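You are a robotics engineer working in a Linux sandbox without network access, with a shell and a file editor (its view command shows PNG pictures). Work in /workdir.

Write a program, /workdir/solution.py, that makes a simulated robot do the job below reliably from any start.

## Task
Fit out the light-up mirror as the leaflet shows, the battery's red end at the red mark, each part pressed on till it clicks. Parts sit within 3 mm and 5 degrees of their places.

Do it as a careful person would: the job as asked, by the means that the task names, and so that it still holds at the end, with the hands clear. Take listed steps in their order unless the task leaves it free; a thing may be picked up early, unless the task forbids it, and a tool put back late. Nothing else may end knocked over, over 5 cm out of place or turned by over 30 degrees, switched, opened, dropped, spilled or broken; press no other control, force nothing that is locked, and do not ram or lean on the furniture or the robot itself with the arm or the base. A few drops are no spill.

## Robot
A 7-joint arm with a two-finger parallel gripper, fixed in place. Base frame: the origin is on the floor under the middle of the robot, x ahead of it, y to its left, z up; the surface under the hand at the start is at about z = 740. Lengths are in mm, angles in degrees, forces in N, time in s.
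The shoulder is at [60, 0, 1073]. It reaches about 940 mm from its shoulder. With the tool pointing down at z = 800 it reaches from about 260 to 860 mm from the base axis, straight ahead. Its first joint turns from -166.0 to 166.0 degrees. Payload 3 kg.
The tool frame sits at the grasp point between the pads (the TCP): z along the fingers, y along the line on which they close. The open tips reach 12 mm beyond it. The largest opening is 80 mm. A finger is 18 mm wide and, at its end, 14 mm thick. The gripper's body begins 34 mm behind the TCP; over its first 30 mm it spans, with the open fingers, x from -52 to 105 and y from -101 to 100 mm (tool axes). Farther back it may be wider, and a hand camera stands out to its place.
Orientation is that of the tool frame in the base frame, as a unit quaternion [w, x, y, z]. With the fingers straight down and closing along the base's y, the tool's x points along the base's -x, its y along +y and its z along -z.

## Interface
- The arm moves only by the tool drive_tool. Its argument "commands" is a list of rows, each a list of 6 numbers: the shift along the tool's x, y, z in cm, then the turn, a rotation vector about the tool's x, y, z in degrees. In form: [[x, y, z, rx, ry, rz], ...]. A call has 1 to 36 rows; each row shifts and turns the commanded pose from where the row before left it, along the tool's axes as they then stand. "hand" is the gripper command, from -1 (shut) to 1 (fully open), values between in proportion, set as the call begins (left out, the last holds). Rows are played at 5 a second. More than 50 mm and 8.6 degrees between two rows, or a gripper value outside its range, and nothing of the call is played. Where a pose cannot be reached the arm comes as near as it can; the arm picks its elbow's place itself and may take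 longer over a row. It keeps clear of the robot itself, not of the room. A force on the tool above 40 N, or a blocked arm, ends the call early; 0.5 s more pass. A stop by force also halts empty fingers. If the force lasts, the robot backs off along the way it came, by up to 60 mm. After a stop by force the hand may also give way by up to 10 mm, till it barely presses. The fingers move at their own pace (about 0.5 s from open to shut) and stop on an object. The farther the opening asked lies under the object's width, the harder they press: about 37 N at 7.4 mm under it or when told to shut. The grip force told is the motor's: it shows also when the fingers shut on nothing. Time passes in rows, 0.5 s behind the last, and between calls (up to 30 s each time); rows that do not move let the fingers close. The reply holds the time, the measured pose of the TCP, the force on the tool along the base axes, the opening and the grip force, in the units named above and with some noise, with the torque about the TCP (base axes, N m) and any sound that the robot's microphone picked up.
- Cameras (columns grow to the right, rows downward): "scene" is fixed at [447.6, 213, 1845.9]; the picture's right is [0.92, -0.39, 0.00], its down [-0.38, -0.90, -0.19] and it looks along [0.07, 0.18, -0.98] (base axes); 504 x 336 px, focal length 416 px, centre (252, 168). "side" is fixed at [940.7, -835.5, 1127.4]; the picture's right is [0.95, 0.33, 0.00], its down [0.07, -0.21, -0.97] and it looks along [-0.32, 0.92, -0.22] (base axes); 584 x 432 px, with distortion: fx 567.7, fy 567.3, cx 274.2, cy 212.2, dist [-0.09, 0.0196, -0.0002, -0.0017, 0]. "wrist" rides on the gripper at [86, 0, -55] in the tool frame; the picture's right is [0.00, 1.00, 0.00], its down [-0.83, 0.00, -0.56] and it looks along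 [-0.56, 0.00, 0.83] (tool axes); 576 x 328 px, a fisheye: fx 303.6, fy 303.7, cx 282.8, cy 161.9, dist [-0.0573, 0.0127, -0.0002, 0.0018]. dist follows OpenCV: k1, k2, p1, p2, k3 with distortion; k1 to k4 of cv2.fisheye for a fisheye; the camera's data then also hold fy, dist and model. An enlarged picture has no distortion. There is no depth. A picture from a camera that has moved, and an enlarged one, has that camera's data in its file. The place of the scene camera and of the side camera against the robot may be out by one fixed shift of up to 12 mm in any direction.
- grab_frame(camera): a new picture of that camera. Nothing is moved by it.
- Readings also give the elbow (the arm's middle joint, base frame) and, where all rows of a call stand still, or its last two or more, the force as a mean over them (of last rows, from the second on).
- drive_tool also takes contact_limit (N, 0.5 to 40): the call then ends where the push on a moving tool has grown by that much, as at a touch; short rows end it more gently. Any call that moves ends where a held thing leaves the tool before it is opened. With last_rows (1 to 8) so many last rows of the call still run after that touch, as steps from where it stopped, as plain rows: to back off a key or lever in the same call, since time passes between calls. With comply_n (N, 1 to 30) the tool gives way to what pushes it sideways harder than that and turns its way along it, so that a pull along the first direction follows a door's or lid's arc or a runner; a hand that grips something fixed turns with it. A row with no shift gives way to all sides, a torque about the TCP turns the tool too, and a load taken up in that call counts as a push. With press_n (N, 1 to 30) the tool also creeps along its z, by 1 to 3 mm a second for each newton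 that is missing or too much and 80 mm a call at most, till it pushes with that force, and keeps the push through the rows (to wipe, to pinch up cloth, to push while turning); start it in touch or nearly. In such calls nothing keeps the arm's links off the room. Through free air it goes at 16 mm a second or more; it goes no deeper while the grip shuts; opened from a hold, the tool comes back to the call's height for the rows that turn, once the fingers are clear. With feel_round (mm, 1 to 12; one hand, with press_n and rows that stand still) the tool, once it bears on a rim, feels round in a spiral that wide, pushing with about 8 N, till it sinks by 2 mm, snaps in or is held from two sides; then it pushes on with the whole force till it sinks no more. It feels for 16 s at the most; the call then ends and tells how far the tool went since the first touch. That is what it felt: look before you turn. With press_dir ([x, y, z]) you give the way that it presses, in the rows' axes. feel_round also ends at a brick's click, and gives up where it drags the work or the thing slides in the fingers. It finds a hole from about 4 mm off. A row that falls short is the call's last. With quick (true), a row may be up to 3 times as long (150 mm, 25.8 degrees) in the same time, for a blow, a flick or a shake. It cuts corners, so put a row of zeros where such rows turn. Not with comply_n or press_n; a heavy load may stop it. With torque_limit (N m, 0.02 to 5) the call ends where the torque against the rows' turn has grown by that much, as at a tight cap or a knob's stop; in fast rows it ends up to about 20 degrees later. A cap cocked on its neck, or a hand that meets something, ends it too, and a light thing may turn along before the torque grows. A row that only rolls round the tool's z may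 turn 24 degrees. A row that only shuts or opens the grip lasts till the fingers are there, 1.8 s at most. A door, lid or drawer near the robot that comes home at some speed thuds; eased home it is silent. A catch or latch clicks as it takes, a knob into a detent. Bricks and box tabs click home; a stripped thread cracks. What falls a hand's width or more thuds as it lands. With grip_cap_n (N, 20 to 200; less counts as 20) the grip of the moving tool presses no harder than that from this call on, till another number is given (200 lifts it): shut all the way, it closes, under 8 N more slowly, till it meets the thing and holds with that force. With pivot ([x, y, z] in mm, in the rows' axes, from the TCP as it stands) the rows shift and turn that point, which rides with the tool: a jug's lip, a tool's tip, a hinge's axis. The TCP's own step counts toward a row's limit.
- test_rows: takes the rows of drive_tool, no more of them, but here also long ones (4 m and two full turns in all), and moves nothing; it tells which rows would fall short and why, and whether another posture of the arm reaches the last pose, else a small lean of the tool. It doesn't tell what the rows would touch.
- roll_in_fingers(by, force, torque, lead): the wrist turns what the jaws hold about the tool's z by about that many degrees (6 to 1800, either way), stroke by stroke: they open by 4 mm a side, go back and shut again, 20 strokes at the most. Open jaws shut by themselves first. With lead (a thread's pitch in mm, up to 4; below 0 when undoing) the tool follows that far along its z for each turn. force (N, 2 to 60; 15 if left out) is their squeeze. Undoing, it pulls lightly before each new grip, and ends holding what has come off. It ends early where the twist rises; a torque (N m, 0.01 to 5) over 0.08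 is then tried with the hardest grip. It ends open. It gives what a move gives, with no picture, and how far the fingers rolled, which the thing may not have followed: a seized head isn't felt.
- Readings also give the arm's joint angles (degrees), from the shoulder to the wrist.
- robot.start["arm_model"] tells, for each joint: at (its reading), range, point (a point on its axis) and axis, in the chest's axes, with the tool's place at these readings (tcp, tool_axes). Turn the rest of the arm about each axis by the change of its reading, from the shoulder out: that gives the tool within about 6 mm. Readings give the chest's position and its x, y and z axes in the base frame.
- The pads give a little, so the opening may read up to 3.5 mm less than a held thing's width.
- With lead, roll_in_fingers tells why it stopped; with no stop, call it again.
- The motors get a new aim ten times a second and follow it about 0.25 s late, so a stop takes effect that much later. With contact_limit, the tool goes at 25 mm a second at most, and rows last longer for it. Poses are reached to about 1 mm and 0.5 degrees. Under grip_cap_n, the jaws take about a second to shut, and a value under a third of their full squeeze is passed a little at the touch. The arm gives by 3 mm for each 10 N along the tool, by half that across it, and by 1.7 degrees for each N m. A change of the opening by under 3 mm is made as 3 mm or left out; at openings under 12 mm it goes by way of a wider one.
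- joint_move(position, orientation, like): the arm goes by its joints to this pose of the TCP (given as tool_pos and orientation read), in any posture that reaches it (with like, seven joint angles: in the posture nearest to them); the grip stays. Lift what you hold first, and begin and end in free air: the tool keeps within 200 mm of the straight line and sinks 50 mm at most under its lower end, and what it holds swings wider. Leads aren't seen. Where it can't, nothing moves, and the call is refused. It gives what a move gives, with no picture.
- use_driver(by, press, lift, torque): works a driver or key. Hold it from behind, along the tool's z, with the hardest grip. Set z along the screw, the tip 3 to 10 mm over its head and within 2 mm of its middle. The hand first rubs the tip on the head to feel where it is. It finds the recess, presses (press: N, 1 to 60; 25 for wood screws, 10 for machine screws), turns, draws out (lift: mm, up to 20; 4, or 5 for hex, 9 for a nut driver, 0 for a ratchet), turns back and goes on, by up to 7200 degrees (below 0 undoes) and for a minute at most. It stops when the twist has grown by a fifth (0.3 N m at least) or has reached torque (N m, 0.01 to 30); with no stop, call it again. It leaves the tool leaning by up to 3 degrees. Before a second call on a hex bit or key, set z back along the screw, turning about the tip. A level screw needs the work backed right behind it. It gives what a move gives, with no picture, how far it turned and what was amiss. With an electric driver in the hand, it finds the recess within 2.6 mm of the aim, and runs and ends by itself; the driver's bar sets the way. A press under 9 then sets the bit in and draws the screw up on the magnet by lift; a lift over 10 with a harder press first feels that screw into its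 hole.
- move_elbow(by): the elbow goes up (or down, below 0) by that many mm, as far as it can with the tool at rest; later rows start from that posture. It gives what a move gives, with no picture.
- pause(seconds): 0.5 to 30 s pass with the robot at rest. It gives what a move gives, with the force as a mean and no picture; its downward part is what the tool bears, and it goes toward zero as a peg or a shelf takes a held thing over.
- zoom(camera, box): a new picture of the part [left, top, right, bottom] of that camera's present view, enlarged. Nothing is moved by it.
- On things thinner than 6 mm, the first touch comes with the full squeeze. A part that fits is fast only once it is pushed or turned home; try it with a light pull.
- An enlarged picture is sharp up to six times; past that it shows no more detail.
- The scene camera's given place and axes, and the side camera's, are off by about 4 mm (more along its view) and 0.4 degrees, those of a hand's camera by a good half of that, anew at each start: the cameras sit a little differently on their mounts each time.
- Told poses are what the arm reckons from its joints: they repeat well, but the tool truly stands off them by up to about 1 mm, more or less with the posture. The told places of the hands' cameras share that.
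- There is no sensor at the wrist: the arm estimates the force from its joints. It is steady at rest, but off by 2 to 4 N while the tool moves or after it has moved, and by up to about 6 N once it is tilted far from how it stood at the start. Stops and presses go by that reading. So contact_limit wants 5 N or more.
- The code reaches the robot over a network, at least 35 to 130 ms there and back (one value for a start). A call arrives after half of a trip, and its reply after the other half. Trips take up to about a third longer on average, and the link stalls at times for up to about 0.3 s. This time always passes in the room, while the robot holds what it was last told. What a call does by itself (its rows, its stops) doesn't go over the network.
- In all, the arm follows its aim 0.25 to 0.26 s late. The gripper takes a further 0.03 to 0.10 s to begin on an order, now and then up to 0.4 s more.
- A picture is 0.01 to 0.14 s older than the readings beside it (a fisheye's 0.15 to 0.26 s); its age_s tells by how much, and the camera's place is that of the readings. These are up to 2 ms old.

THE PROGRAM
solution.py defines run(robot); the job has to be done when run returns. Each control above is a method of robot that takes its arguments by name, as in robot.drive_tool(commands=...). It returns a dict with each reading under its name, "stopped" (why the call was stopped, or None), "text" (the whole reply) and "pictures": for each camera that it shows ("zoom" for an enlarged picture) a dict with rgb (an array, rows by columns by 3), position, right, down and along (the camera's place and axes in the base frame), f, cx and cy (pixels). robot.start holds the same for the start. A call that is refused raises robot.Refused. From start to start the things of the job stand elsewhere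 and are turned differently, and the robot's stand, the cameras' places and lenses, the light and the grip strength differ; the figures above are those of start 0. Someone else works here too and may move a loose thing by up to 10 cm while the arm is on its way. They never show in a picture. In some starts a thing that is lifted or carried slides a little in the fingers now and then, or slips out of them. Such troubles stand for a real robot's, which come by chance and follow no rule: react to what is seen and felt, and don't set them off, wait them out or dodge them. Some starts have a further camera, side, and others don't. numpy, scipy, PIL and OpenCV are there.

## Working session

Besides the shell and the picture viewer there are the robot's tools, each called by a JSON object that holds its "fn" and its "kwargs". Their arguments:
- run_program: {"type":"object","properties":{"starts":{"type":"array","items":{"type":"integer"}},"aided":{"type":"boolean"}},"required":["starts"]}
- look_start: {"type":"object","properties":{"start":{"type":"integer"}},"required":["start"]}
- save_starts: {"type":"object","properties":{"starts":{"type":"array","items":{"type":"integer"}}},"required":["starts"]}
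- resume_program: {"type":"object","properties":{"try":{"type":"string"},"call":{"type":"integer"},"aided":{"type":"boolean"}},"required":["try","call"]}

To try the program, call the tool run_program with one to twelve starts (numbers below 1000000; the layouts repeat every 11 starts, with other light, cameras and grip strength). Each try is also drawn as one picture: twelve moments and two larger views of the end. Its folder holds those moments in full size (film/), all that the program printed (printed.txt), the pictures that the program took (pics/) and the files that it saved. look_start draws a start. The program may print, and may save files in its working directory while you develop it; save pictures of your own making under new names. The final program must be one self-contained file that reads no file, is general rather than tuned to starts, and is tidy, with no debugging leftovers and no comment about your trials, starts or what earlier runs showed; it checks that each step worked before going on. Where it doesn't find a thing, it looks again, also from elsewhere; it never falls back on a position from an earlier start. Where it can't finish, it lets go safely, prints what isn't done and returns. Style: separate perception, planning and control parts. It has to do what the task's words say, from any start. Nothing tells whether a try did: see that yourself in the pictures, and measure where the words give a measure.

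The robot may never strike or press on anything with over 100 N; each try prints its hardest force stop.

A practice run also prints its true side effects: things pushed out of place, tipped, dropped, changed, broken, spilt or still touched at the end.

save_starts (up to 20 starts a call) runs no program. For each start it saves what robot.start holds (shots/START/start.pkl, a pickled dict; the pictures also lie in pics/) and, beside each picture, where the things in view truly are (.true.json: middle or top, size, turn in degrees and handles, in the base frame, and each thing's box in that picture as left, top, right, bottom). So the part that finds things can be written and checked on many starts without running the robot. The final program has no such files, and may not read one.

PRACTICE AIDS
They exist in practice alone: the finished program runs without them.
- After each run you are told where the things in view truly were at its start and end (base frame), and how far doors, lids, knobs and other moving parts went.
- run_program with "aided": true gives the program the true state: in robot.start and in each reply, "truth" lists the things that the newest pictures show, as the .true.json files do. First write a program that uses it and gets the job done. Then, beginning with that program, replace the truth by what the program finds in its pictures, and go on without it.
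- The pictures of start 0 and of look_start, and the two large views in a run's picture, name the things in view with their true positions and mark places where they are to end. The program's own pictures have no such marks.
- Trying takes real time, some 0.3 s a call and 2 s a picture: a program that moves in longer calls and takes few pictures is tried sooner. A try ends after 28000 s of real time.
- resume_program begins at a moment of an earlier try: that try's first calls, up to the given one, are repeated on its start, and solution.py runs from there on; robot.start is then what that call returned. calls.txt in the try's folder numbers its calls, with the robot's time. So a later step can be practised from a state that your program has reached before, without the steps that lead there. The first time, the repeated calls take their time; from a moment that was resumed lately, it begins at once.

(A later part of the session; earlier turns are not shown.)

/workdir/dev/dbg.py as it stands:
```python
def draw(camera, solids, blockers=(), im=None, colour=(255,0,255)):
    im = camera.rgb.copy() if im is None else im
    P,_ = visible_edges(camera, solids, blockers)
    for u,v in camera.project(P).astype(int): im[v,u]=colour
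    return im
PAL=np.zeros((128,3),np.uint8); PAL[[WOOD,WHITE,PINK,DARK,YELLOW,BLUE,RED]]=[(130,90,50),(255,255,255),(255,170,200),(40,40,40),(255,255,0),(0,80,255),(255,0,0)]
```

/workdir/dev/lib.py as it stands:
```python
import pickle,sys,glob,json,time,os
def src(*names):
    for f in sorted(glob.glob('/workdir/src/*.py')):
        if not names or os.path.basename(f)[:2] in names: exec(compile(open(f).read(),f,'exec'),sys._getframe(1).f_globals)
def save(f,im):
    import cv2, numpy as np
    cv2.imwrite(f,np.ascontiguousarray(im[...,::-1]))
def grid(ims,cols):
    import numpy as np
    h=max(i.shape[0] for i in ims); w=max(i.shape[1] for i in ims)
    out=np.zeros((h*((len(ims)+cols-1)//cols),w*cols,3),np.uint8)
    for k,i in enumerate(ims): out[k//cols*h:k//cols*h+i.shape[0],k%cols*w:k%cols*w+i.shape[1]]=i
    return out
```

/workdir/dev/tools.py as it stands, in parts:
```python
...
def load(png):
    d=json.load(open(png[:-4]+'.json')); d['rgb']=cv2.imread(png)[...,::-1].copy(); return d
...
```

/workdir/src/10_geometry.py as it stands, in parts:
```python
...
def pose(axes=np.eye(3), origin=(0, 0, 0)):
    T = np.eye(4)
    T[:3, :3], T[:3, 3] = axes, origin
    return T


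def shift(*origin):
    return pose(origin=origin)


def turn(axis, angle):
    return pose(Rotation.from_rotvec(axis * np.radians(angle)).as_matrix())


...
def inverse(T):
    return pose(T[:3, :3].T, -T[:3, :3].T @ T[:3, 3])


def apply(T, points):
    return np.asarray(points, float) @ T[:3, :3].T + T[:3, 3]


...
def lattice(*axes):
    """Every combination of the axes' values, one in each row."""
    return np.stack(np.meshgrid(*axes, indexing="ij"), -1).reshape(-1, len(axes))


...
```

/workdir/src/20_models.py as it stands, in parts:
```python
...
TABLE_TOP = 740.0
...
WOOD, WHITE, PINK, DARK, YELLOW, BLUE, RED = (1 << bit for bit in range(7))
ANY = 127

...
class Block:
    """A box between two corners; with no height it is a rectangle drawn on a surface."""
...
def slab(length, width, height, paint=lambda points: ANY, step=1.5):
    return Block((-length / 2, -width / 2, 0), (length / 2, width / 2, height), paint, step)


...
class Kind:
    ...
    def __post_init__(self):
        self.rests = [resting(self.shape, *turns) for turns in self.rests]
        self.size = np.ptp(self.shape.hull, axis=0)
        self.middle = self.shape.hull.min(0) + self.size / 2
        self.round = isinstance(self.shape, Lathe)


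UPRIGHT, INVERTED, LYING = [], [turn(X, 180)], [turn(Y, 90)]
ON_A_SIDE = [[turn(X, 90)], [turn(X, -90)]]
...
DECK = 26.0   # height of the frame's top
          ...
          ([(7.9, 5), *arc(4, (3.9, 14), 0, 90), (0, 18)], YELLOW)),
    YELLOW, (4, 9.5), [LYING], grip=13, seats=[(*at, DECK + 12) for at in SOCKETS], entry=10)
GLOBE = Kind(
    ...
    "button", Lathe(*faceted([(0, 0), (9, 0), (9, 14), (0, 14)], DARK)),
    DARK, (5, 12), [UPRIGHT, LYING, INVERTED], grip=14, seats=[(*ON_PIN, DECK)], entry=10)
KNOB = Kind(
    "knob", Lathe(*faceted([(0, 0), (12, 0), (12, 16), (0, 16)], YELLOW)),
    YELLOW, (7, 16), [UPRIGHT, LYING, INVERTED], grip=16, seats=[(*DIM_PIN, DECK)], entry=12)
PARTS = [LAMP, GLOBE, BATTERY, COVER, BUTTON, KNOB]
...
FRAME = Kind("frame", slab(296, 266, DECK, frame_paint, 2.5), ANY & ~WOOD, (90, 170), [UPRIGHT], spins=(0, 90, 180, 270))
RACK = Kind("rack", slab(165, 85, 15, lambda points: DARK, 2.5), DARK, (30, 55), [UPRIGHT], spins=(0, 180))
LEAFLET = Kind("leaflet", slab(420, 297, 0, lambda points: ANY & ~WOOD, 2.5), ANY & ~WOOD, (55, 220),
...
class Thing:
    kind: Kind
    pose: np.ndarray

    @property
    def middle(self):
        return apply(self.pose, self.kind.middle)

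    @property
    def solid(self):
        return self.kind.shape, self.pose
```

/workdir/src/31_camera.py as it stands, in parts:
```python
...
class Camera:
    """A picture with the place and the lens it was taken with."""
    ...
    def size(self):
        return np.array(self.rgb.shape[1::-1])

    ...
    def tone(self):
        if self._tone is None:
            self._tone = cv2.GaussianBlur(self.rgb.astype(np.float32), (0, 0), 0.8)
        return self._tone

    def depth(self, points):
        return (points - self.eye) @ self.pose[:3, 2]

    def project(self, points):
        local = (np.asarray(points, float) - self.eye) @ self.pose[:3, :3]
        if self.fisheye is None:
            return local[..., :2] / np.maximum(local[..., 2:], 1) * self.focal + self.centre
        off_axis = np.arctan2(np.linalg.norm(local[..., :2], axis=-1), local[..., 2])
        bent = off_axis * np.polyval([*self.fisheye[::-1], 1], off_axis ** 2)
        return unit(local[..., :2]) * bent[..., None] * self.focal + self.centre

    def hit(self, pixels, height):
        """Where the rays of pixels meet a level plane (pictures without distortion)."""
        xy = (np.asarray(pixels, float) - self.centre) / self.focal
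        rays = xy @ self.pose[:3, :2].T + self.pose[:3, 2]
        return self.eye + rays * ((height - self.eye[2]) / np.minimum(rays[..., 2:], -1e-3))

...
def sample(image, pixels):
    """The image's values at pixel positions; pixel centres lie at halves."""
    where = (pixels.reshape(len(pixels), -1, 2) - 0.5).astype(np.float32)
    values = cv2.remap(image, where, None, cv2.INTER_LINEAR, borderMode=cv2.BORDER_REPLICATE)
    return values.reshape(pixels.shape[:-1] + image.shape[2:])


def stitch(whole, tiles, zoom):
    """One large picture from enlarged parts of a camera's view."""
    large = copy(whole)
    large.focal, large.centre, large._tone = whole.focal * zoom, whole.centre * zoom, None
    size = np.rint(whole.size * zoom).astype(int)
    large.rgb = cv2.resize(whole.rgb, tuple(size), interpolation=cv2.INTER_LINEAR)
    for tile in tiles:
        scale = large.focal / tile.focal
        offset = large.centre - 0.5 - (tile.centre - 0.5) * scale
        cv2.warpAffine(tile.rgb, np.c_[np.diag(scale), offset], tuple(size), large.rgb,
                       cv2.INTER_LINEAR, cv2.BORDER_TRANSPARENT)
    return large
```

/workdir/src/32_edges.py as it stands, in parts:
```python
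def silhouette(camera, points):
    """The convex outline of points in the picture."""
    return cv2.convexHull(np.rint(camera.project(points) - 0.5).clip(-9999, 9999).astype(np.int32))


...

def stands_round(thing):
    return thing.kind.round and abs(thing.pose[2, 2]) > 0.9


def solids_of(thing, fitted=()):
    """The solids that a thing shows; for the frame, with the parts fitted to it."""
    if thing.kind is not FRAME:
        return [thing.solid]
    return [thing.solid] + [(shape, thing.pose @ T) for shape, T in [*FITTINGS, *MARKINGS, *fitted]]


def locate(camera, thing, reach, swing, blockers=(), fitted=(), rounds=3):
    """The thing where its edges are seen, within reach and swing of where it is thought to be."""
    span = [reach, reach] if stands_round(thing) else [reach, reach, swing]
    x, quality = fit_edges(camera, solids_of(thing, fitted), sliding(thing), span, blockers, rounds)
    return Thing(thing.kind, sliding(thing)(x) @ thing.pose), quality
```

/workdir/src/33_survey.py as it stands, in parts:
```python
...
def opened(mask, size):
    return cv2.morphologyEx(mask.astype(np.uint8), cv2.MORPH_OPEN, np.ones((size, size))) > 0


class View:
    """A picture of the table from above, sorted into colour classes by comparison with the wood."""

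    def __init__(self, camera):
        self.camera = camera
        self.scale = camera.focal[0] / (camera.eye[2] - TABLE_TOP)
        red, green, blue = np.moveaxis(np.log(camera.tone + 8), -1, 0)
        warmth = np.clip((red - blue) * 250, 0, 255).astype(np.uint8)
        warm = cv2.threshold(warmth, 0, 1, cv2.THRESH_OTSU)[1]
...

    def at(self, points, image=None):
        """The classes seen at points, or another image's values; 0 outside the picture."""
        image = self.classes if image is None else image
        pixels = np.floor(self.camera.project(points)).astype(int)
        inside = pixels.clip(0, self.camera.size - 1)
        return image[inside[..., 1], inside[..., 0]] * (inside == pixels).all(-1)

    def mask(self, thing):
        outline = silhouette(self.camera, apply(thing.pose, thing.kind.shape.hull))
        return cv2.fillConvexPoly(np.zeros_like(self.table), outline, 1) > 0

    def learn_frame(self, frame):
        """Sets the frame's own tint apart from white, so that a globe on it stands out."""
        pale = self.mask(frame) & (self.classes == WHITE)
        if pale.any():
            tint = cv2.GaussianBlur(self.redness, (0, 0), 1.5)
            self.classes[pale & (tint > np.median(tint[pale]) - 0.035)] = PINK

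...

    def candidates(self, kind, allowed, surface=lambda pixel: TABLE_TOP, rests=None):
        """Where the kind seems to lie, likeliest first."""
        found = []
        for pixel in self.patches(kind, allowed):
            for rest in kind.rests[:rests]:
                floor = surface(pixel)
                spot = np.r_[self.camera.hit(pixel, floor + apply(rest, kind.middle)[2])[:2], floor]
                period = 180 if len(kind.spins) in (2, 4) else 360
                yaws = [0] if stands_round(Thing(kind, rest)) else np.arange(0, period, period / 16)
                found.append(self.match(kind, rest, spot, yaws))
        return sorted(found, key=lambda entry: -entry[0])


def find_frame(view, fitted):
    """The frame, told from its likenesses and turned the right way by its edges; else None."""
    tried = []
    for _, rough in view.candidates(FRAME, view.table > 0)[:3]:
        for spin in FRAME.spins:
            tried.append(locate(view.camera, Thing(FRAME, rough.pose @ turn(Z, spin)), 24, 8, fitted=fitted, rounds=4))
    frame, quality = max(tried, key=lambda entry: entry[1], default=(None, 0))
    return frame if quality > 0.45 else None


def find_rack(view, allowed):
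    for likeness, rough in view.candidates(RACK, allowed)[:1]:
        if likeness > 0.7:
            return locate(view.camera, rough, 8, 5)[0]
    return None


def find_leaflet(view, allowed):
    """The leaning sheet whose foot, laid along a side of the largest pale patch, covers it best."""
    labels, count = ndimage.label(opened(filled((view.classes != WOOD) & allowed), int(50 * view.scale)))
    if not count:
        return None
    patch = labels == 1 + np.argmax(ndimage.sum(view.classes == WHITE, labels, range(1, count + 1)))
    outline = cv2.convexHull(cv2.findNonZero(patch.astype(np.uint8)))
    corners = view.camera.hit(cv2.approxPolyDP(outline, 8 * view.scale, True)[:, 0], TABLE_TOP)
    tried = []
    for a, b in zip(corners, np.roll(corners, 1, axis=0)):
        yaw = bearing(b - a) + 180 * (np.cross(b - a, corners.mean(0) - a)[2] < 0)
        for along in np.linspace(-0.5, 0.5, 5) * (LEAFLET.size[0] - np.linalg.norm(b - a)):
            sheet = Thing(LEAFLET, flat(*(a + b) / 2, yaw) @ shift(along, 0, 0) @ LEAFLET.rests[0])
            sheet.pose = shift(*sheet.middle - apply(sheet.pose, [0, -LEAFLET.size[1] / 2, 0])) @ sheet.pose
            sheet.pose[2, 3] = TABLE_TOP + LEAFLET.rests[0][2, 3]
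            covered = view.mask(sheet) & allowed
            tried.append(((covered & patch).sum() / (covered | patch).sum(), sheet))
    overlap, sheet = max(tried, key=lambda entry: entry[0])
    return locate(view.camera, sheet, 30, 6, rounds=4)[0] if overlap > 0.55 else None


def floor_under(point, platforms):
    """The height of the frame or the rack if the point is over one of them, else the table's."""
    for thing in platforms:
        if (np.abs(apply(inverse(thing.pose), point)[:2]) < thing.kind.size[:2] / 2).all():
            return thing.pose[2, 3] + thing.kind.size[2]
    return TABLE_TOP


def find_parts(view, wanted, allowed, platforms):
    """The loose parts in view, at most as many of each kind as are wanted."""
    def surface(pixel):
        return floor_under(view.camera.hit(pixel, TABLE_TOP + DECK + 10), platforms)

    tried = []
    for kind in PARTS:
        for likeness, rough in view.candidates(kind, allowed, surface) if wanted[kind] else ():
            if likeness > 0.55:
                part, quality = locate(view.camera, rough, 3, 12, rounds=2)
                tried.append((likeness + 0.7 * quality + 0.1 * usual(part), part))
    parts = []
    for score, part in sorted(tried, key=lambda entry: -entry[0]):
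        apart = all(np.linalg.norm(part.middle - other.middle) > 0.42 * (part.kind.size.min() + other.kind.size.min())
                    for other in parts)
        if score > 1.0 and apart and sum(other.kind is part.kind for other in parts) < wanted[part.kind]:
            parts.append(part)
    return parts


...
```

View /workdir/m2.png

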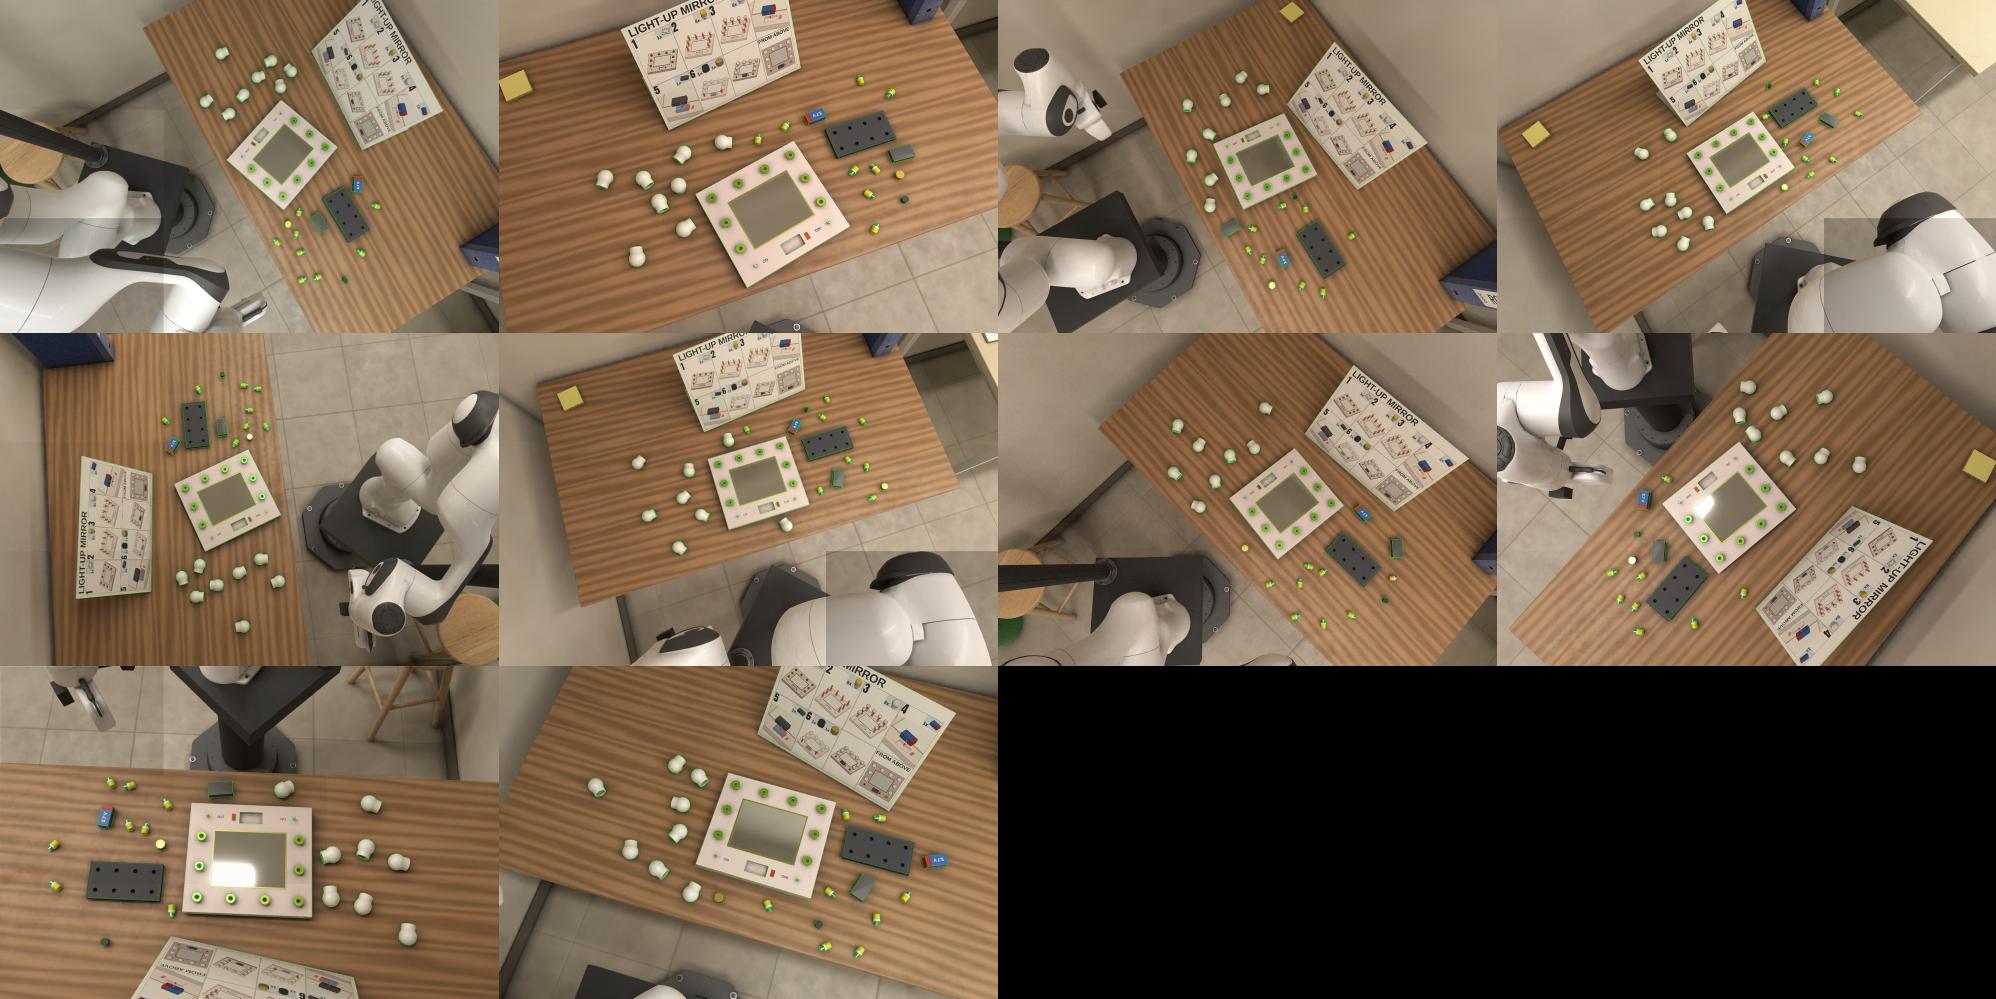

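```bash
cd /workdir && python - <<'EOF'
import re
def sub(f, a, b, n=1):
    s=open(f).read(); assert a in s, (f,a); open(f,'w').write(s.replace(a,b,n))
m='src/20_models.py'
sub(m,'YELLOW, (4, 9.5), [LYING], grip=13,','YELLOW, (4, 11.5), [LYING], grip=14.5,')
sub(m,'DARK, (5, 12)','DARK, (5, 13)'); sub(m,'YELLOW, (7, 16)','YELLOW, (7, 17)')
sub(m,'slab(165, 85, 15','slab(172, 88, 15')
sub(m,'''        self.round = isinstance(self.shape, Lathe)
''','''        self.round = isinstance(self.shape, Lathe)
        widest = self.shape.hull[np.abs(self.shape.hull[:, 1]) > 0.49 * self.size[1], 2]
        self.waist = (widest.min() + widest.max()) / 2
''')
sub(m,'''    @property
    def solid(self):
        return self.kind.shape, self.pose
''','''    @property
    def solid(self):
        return self.kind.shape, self.pose

    @property
    def hull(self):
        return apply(self.pose, self.kind.shape.hull)

    @property
    def rest(self):
        """Which of its kind's ways of lying it is in."""
        axes = slice(2, 3) if self.kind.round else slice(0, 3)
        return int(np.argmin([np.linalg.norm((rest - self.pose)[2, axes]) for rest in self.kind.rests]))

    @property
    def stands_round(self):
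        return self.kind.round and abs(self.pose[2, 2]) > 0.9


PAD_CENTRE = 3.0   # along the tool's z
FINGER = Block((-9, 0, -34), (9, 14, 12), step=3.5).points
GRIPPER_BODY = np.vstack([
    Block((-20, -101, -50), (20, 101, -34), step=9).points,
    Block((-31, -101, -107), (31, 101, -50), step=14).points,
    Block((-52, -30, -84), (-20, 30, -46), step=8).points,
    Block((20, -15, -100), (100, 15, -72), step=10).points,
    apply(shift(86, 0, -57.6) @ turn(Y, -34), Block((-13, -13, -24), (13, 13, 0), step=6.5).points),
    Block((-44, -40, -160), (44, 40, -107), step=14).points,
    Block((-88, -25, -140), (88, 25, -112), step=12).points])


def fingers(gap):
    """Points on each of the two fingers, in the tool's axes."""
    x, y, z = FINGER.T
    return [np.c_[x, side * (gap / 2 + y * np.interp(z, [-24, 12], [26 / 14, 1])), z] for side in (-1, 1)]


def hand(gap):
    return np.vstack([*fingers(gap), GRIPPER_BODY])
''')
sub('src/32_edges.py','''def stands_round(thing):
    return thing.kind.round and abs(thing.pose[2, 2]) > 0.9


''','')
sub('src/32_edges.py','if stands_round(thing) else','if thing.stands_round else')
sub('src/31_camera.py','''        cv2.warpAffine(tile.rgb, np.c_[np.diag(scale), offset], tuple(size), large.rgb,
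                       cv2.INTER_LINEAR, cv2.BORDER_TRANSPARENT)
''','''        warp = np.c_[np.diag(scale), offset]
        pixels = lattice(*[np.linspace(4, n - 4, 40) for n in tile.size])
        there = sample(whole.tone, (pixels * scale + offset) / zoom)
        gain = np.median((there + 1) / (sample(tile.tone, pixels) + 1), axis=0)
        matched = (tile.rgb * gain).clip(0, 255).astype(np.uint8)
        cv2.warpAffine(matched, warp, tuple(size), large.rgb, cv2.INTER_LINEAR, cv2.BORDER_TRANSPARENT)
''')
sub('src/31_camera.py','''camera's view."""
    large''','''camera's view, matched in exposure."""
    large''')
s=open('src/33_survey.py').read()
a=s.index('class View:'); b=s.index('    def at(self')
s=s[:a]+'''def widened(mask, size):
    return cv2.dilate(mask.astype(np.uint8), np.ones((2 * int(size) + 1,) * 2)) > 0


def find_table(camera):
    """Points all over the table, which is the hull of the large warm-coloured areas."""
    red, _, blue = np.moveaxis(np.log(camera.tone + 8), -1, 0)
    warm = cv2.threshold(np.clip((red - blue) * 250, 0, 255).astype(np.uint8), 0, 1, cv2.THRESH_OTSU)[1]
    labels, _ = ndimage.label(opened(warm, 5))
    areas = np.bincount(labels.ravel(), minlength=2)[1:]
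    wood = np.isin(labels, 1 + np.flatnonzero(areas >= 0.25 * areas.max()))
    top = cv2.fillConvexPoly(np.zeros_like(warm), cv2.convexHull(cv2.findNonZero(wood.astype(np.uint8))), 1)
    return camera.hit(np.argwhere(top[::3, ::3])[:, ::-1] * 3 + 0.5, TABLE_TOP)


class View:
    """A picture of the table from above, sorted into colour classes by comparison with the wood."""

    def __init__(self, camera, table, blockers=()):
        self.camera = camera
        self.scale = camera.focal[0] / camera.depth(camera.hit(camera.size / 2, TABLE_TOP))
        self.table = self.cover(table).astype(np.uint8)
        self.clear = self.table > 0
        for cloud in blockers:
            self.clear &= ~self.cover(cloud)
        red, green, blue = np.moveaxis(np.log(camera.tone + 8), -1, 0)
        wood = np.abs(red - blue - np.percentile((red - blue)[self.clear], 80)) < 0.2
        u, v, light = (band - np.median(band[wood & self.clear]) for band in (red - green, green - blue, green))
        self.redness = u - 0.55 * v
        self.classes = np.select(
            [self.redness > 0.25, (v - 1.8 * u > 0.22) & (v > -0.12), u + v < -0.85, u + v > -0.29,
             (camera.tone[..., :2] > 235).all(-1), light > 0.28],
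            [RED, YELLOW, BLUE, WOOD, GLARE, WHITE], DARK).astype(np.uint8)

    def cover(self, points):
        """The pixels that a convex cloud of points covers."""
        mask, points = np.zeros(self.camera.size[::-1], np.uint8), points[self.camera.depth(points) > 20]
        return (cv2.fillConvexPoly(mask, silhouette(self.camera, points), 1) if len(points) else mask) > 0

'''+s[b:]
a=s.index('    def mask(self'); b=s.index('    def learn_frame')
s=s[:a]+s[b:]
s=s.replace('self.mask(frame)','self.cover(frame.hull)').replace('view.mask(sheet)','view.cover(sheet.hull)').replace('stands_round(Thing(kind, rest))','Thing(kind, rest).stands_round').replace(', rests=None','').replace('kind.rests[:rests]','kind.rests').replace('FRAME, view.table > 0','FRAME, view.clear')
a=s.index('def find_parts'); 
s=s[:a]+'''def reversed_part(part):
    """The part turned end for end about its widest place."""
    centre = shift(*apply(part.pose, Z * part.kind.waist))
    return Thing(part.kind, centre @ turn(Z, 180) @ inverse(centre) @ part.pose)


def either_way(camera, part, reach, swing, blockers=(), rounds=3):
    """Like locate, but a round part that lies on its side may also point the other way."""
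    tried = [locate(camera, part, reach, swing, blockers, rounds=rounds)]
    if part.kind.round and not part.stands_round:
        other, quality = locate(camera, reversed_part(tried[0][0]), 3, 15, blockers, rounds=rounds)
        tried.append((other, quality - 0.04))
    return max(tried, key=lambda entry: entry[1])


def find_parts(view, wanted, allowed, platforms, refuted=()):
    """The loose parts in view, at most as many of each kind as are wanted.

    Refuted parts are earlier sightings that a closer look did not bear out.
    """
    def surface(pixel):
        return floor_under(view.camera.hit(pixel, TABLE_TOP + DECK + 10), platforms)

    tried = []
    for kind in PARTS:
        for likeness, rough in view.candidates(kind, allowed, surface) if wanted[kind] else ():
            if likeness > 0.55:
                part, quality = either_way(view.camera, rough, 3, 12, rounds=2)
                doubt = sum(other.kind is kind and overlap(part, other) for other in refuted)
                tried.append((likeness + 0.7 * quality + 0.2 * (part.rest == 0) - 0.25 * doubt, part))
    parts = []
    for score, part in sorted(tried, key=lambda entry: -entry[0]):
        more = sum(other.kind is part.kind for other in parts) < wanted[part.kind]
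        if score > 1.05 and more and not any(overlap(part, other) for other in parts):
            parts.append(part)
    return parts


def overlap(part, other):
    return np.linalg.norm(part.middle - other.middle) < 0.42 * (part.kind.size.min() + other.kind.size.min())


def find_clutter(view, allowed):
    """Points on top of whatever else stands on the table; a broad thing is taken to be tall."""
    labels, count = ndimage.label(opened((view.classes != WOOD) & allowed, int(9 * view.scale) + 1))
    broad = np.isin(labels, labels[opened(labels > 0, int(45 * view.scale))])
    pixels = np.argwhere(labels[::2, ::2]) * 2
    points = view.camera.hit(pixels[:, ::-1], TABLE_TOP)
    return points + np.where(broad[tuple(pixels.T)], 330, 45)[:, None] * Z
'''
s=s.replace("    overlap, sheet = max(tried","    share, sheet = max(tried").replace("if overlap > 0.55","if share > 0.55")
open('src/33_survey.py','w').write(s)
sub(m,'ANY = 127','GLARE, ANY = WHITE | YELLOW, 127')
EOF
cat > dev/t5.py <<'EOF'
from lib import *; src('10','20','31','32','33'); exec(open('dbg.py').read())
ims=[]; out={}
for d in sorted(glob.glob('/workdir/runs/018_*')):
    s=pickle.load(open(d+'/survey.pkl','rb')); c=stitch(Camera(s['whole']),[Camera(t) for t in s['tiles']],3)
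    tb=find_table(Camera(s['whole']))
    v=View(c,tb); F=find_frame(v,[]); t2=time.time()
    n=d.split('start')[1]
    tr=json.load(open(f"/workdir/shots/{n}/pics/000_side.true.json"))['things']
    v.learn_frame(F); ok=v.clear&~v.cover(F.hull); L=find_leaflet(v,ok); R=find_rack(v,ok); t3=time.time()
    ok&=~v.cover(L.hull)&~v.cover(R.hull)
    P=find_parts(v,{k:len(k.seats) for k in PARTS},ok,[F,R])
    for p in P: ok&=~v.cover(p.hull)
    C=find_clutter(v,~widened(~ok,3*v.scale))
    off=F.middle[:2]-tr[0]['centre'][:2]
    e=[min(np.linalg.norm(p.middle[:2]-off-t['centre'][:2]) for p in P) for t in tr[1:]]
    print(d[-8:],np.round([t3-t2,time.time()-t3],1),[sum(p.kind is k for p in P) for k in PARTS],[p.kind.name for p in P if p.rest],np.max(e).round(1),len(C))
    im=c.rgb.copy()
    for th in (F,L,R,*P): draw(c,solids_of(th),im=im,colour=(0,255,0))
    for p in C:
        u,w=c.project([p[0],p[1],740]).astype(int); im[w:w+2,u:u+2]=(255,0,0) if p[2]>900 else (255,0,255)
    ims.append(im); out[n]=dict(things=[(t.kind.name,t.pose) for t in (F,L,R,*P)],table=tb,clutter=C,start={k:v for k,v in s['start'].items() if k!='pictures'})
pickle.dump(out,open('found.pkl','wb'))
save('/workdir/m2.png',grid([cv2.resize(i,None,fx=.33,fy=.33,interpolation=cv2.INTER_AREA) for i in ims],4)); save('/workdir/m1.png',ims[7])
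EOF
cd dev && python t5.py; python -c "import numpy, scipy, cv2; print(numpy.__version__, scipy.__version__, cv2.__version__)"
```

```text
8_start1 [0.3 3.8] [8, 8, 1, 1, 1, 1] [] 1.8 1856
_start14 [0.3 3.2] [8, 8, 1, 1, 1, 1] ['globe'] 1.9 2739
_start18 [0.3 4.7] [8, 8, 1, 1, 1, 1] [] 4.0 3867
_start21 [0.3 3.6] [8, 8, 1, 1, 1, 1] ['button'] 3.3 1864
_start23 [0.2 2.4] [8, 8, 1, 1, 1, 1] [] 4.3 2264
8_start4 [0.3 3.1] [8, 8, 1, 1, 1, 1] [] 6.8 1833
8_start5 [0.2 3.6] [8, 8, 1, 1, 1, 1] [] 4.6 1170
8_start6 [0.3 2.9] [8, 8, 1, 1, 1, 1] [] 3.4 1595
8_start8 [0.2 2.7] [8, 8, 1, 1, 1, 1] [] 7.4 0
8_start9 [0.3 2.7] [8, 8, 1, 1, 1, 1] [] 7.7 0
2.3.5 1.16.1 4.12.0
```

View /workdir/m2.png

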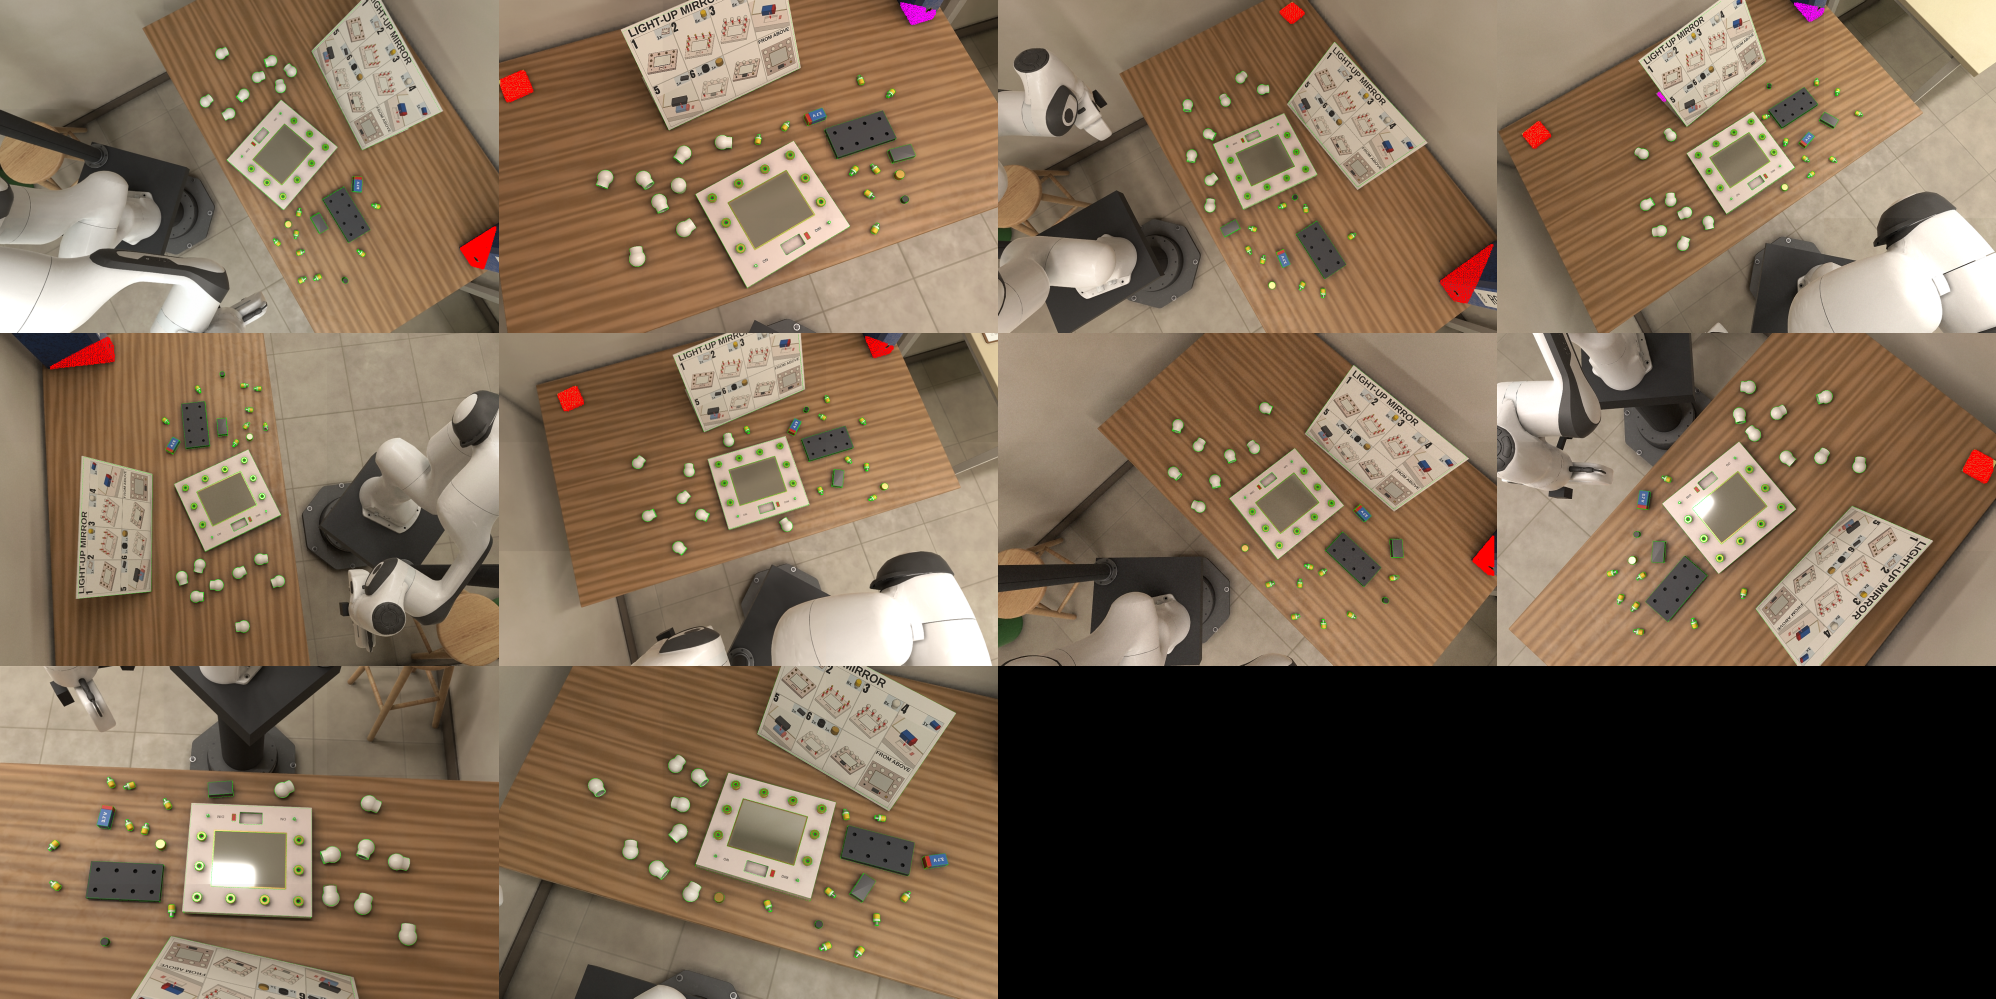

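```bash
cd /workdir && ls src && wc -l src/*
```

```text
10_geometry.py
20_models.py
31_camera.py
32_edges.py
33_survey.py
41_kinematics.py
  102 src/10_geometry.py
  236 src/20_models.py
   78 src/31_camera.py
  132 src/32_edges.py
  211 src/33_survey.py
   80 src/41_kinematics.py
  839 total
```

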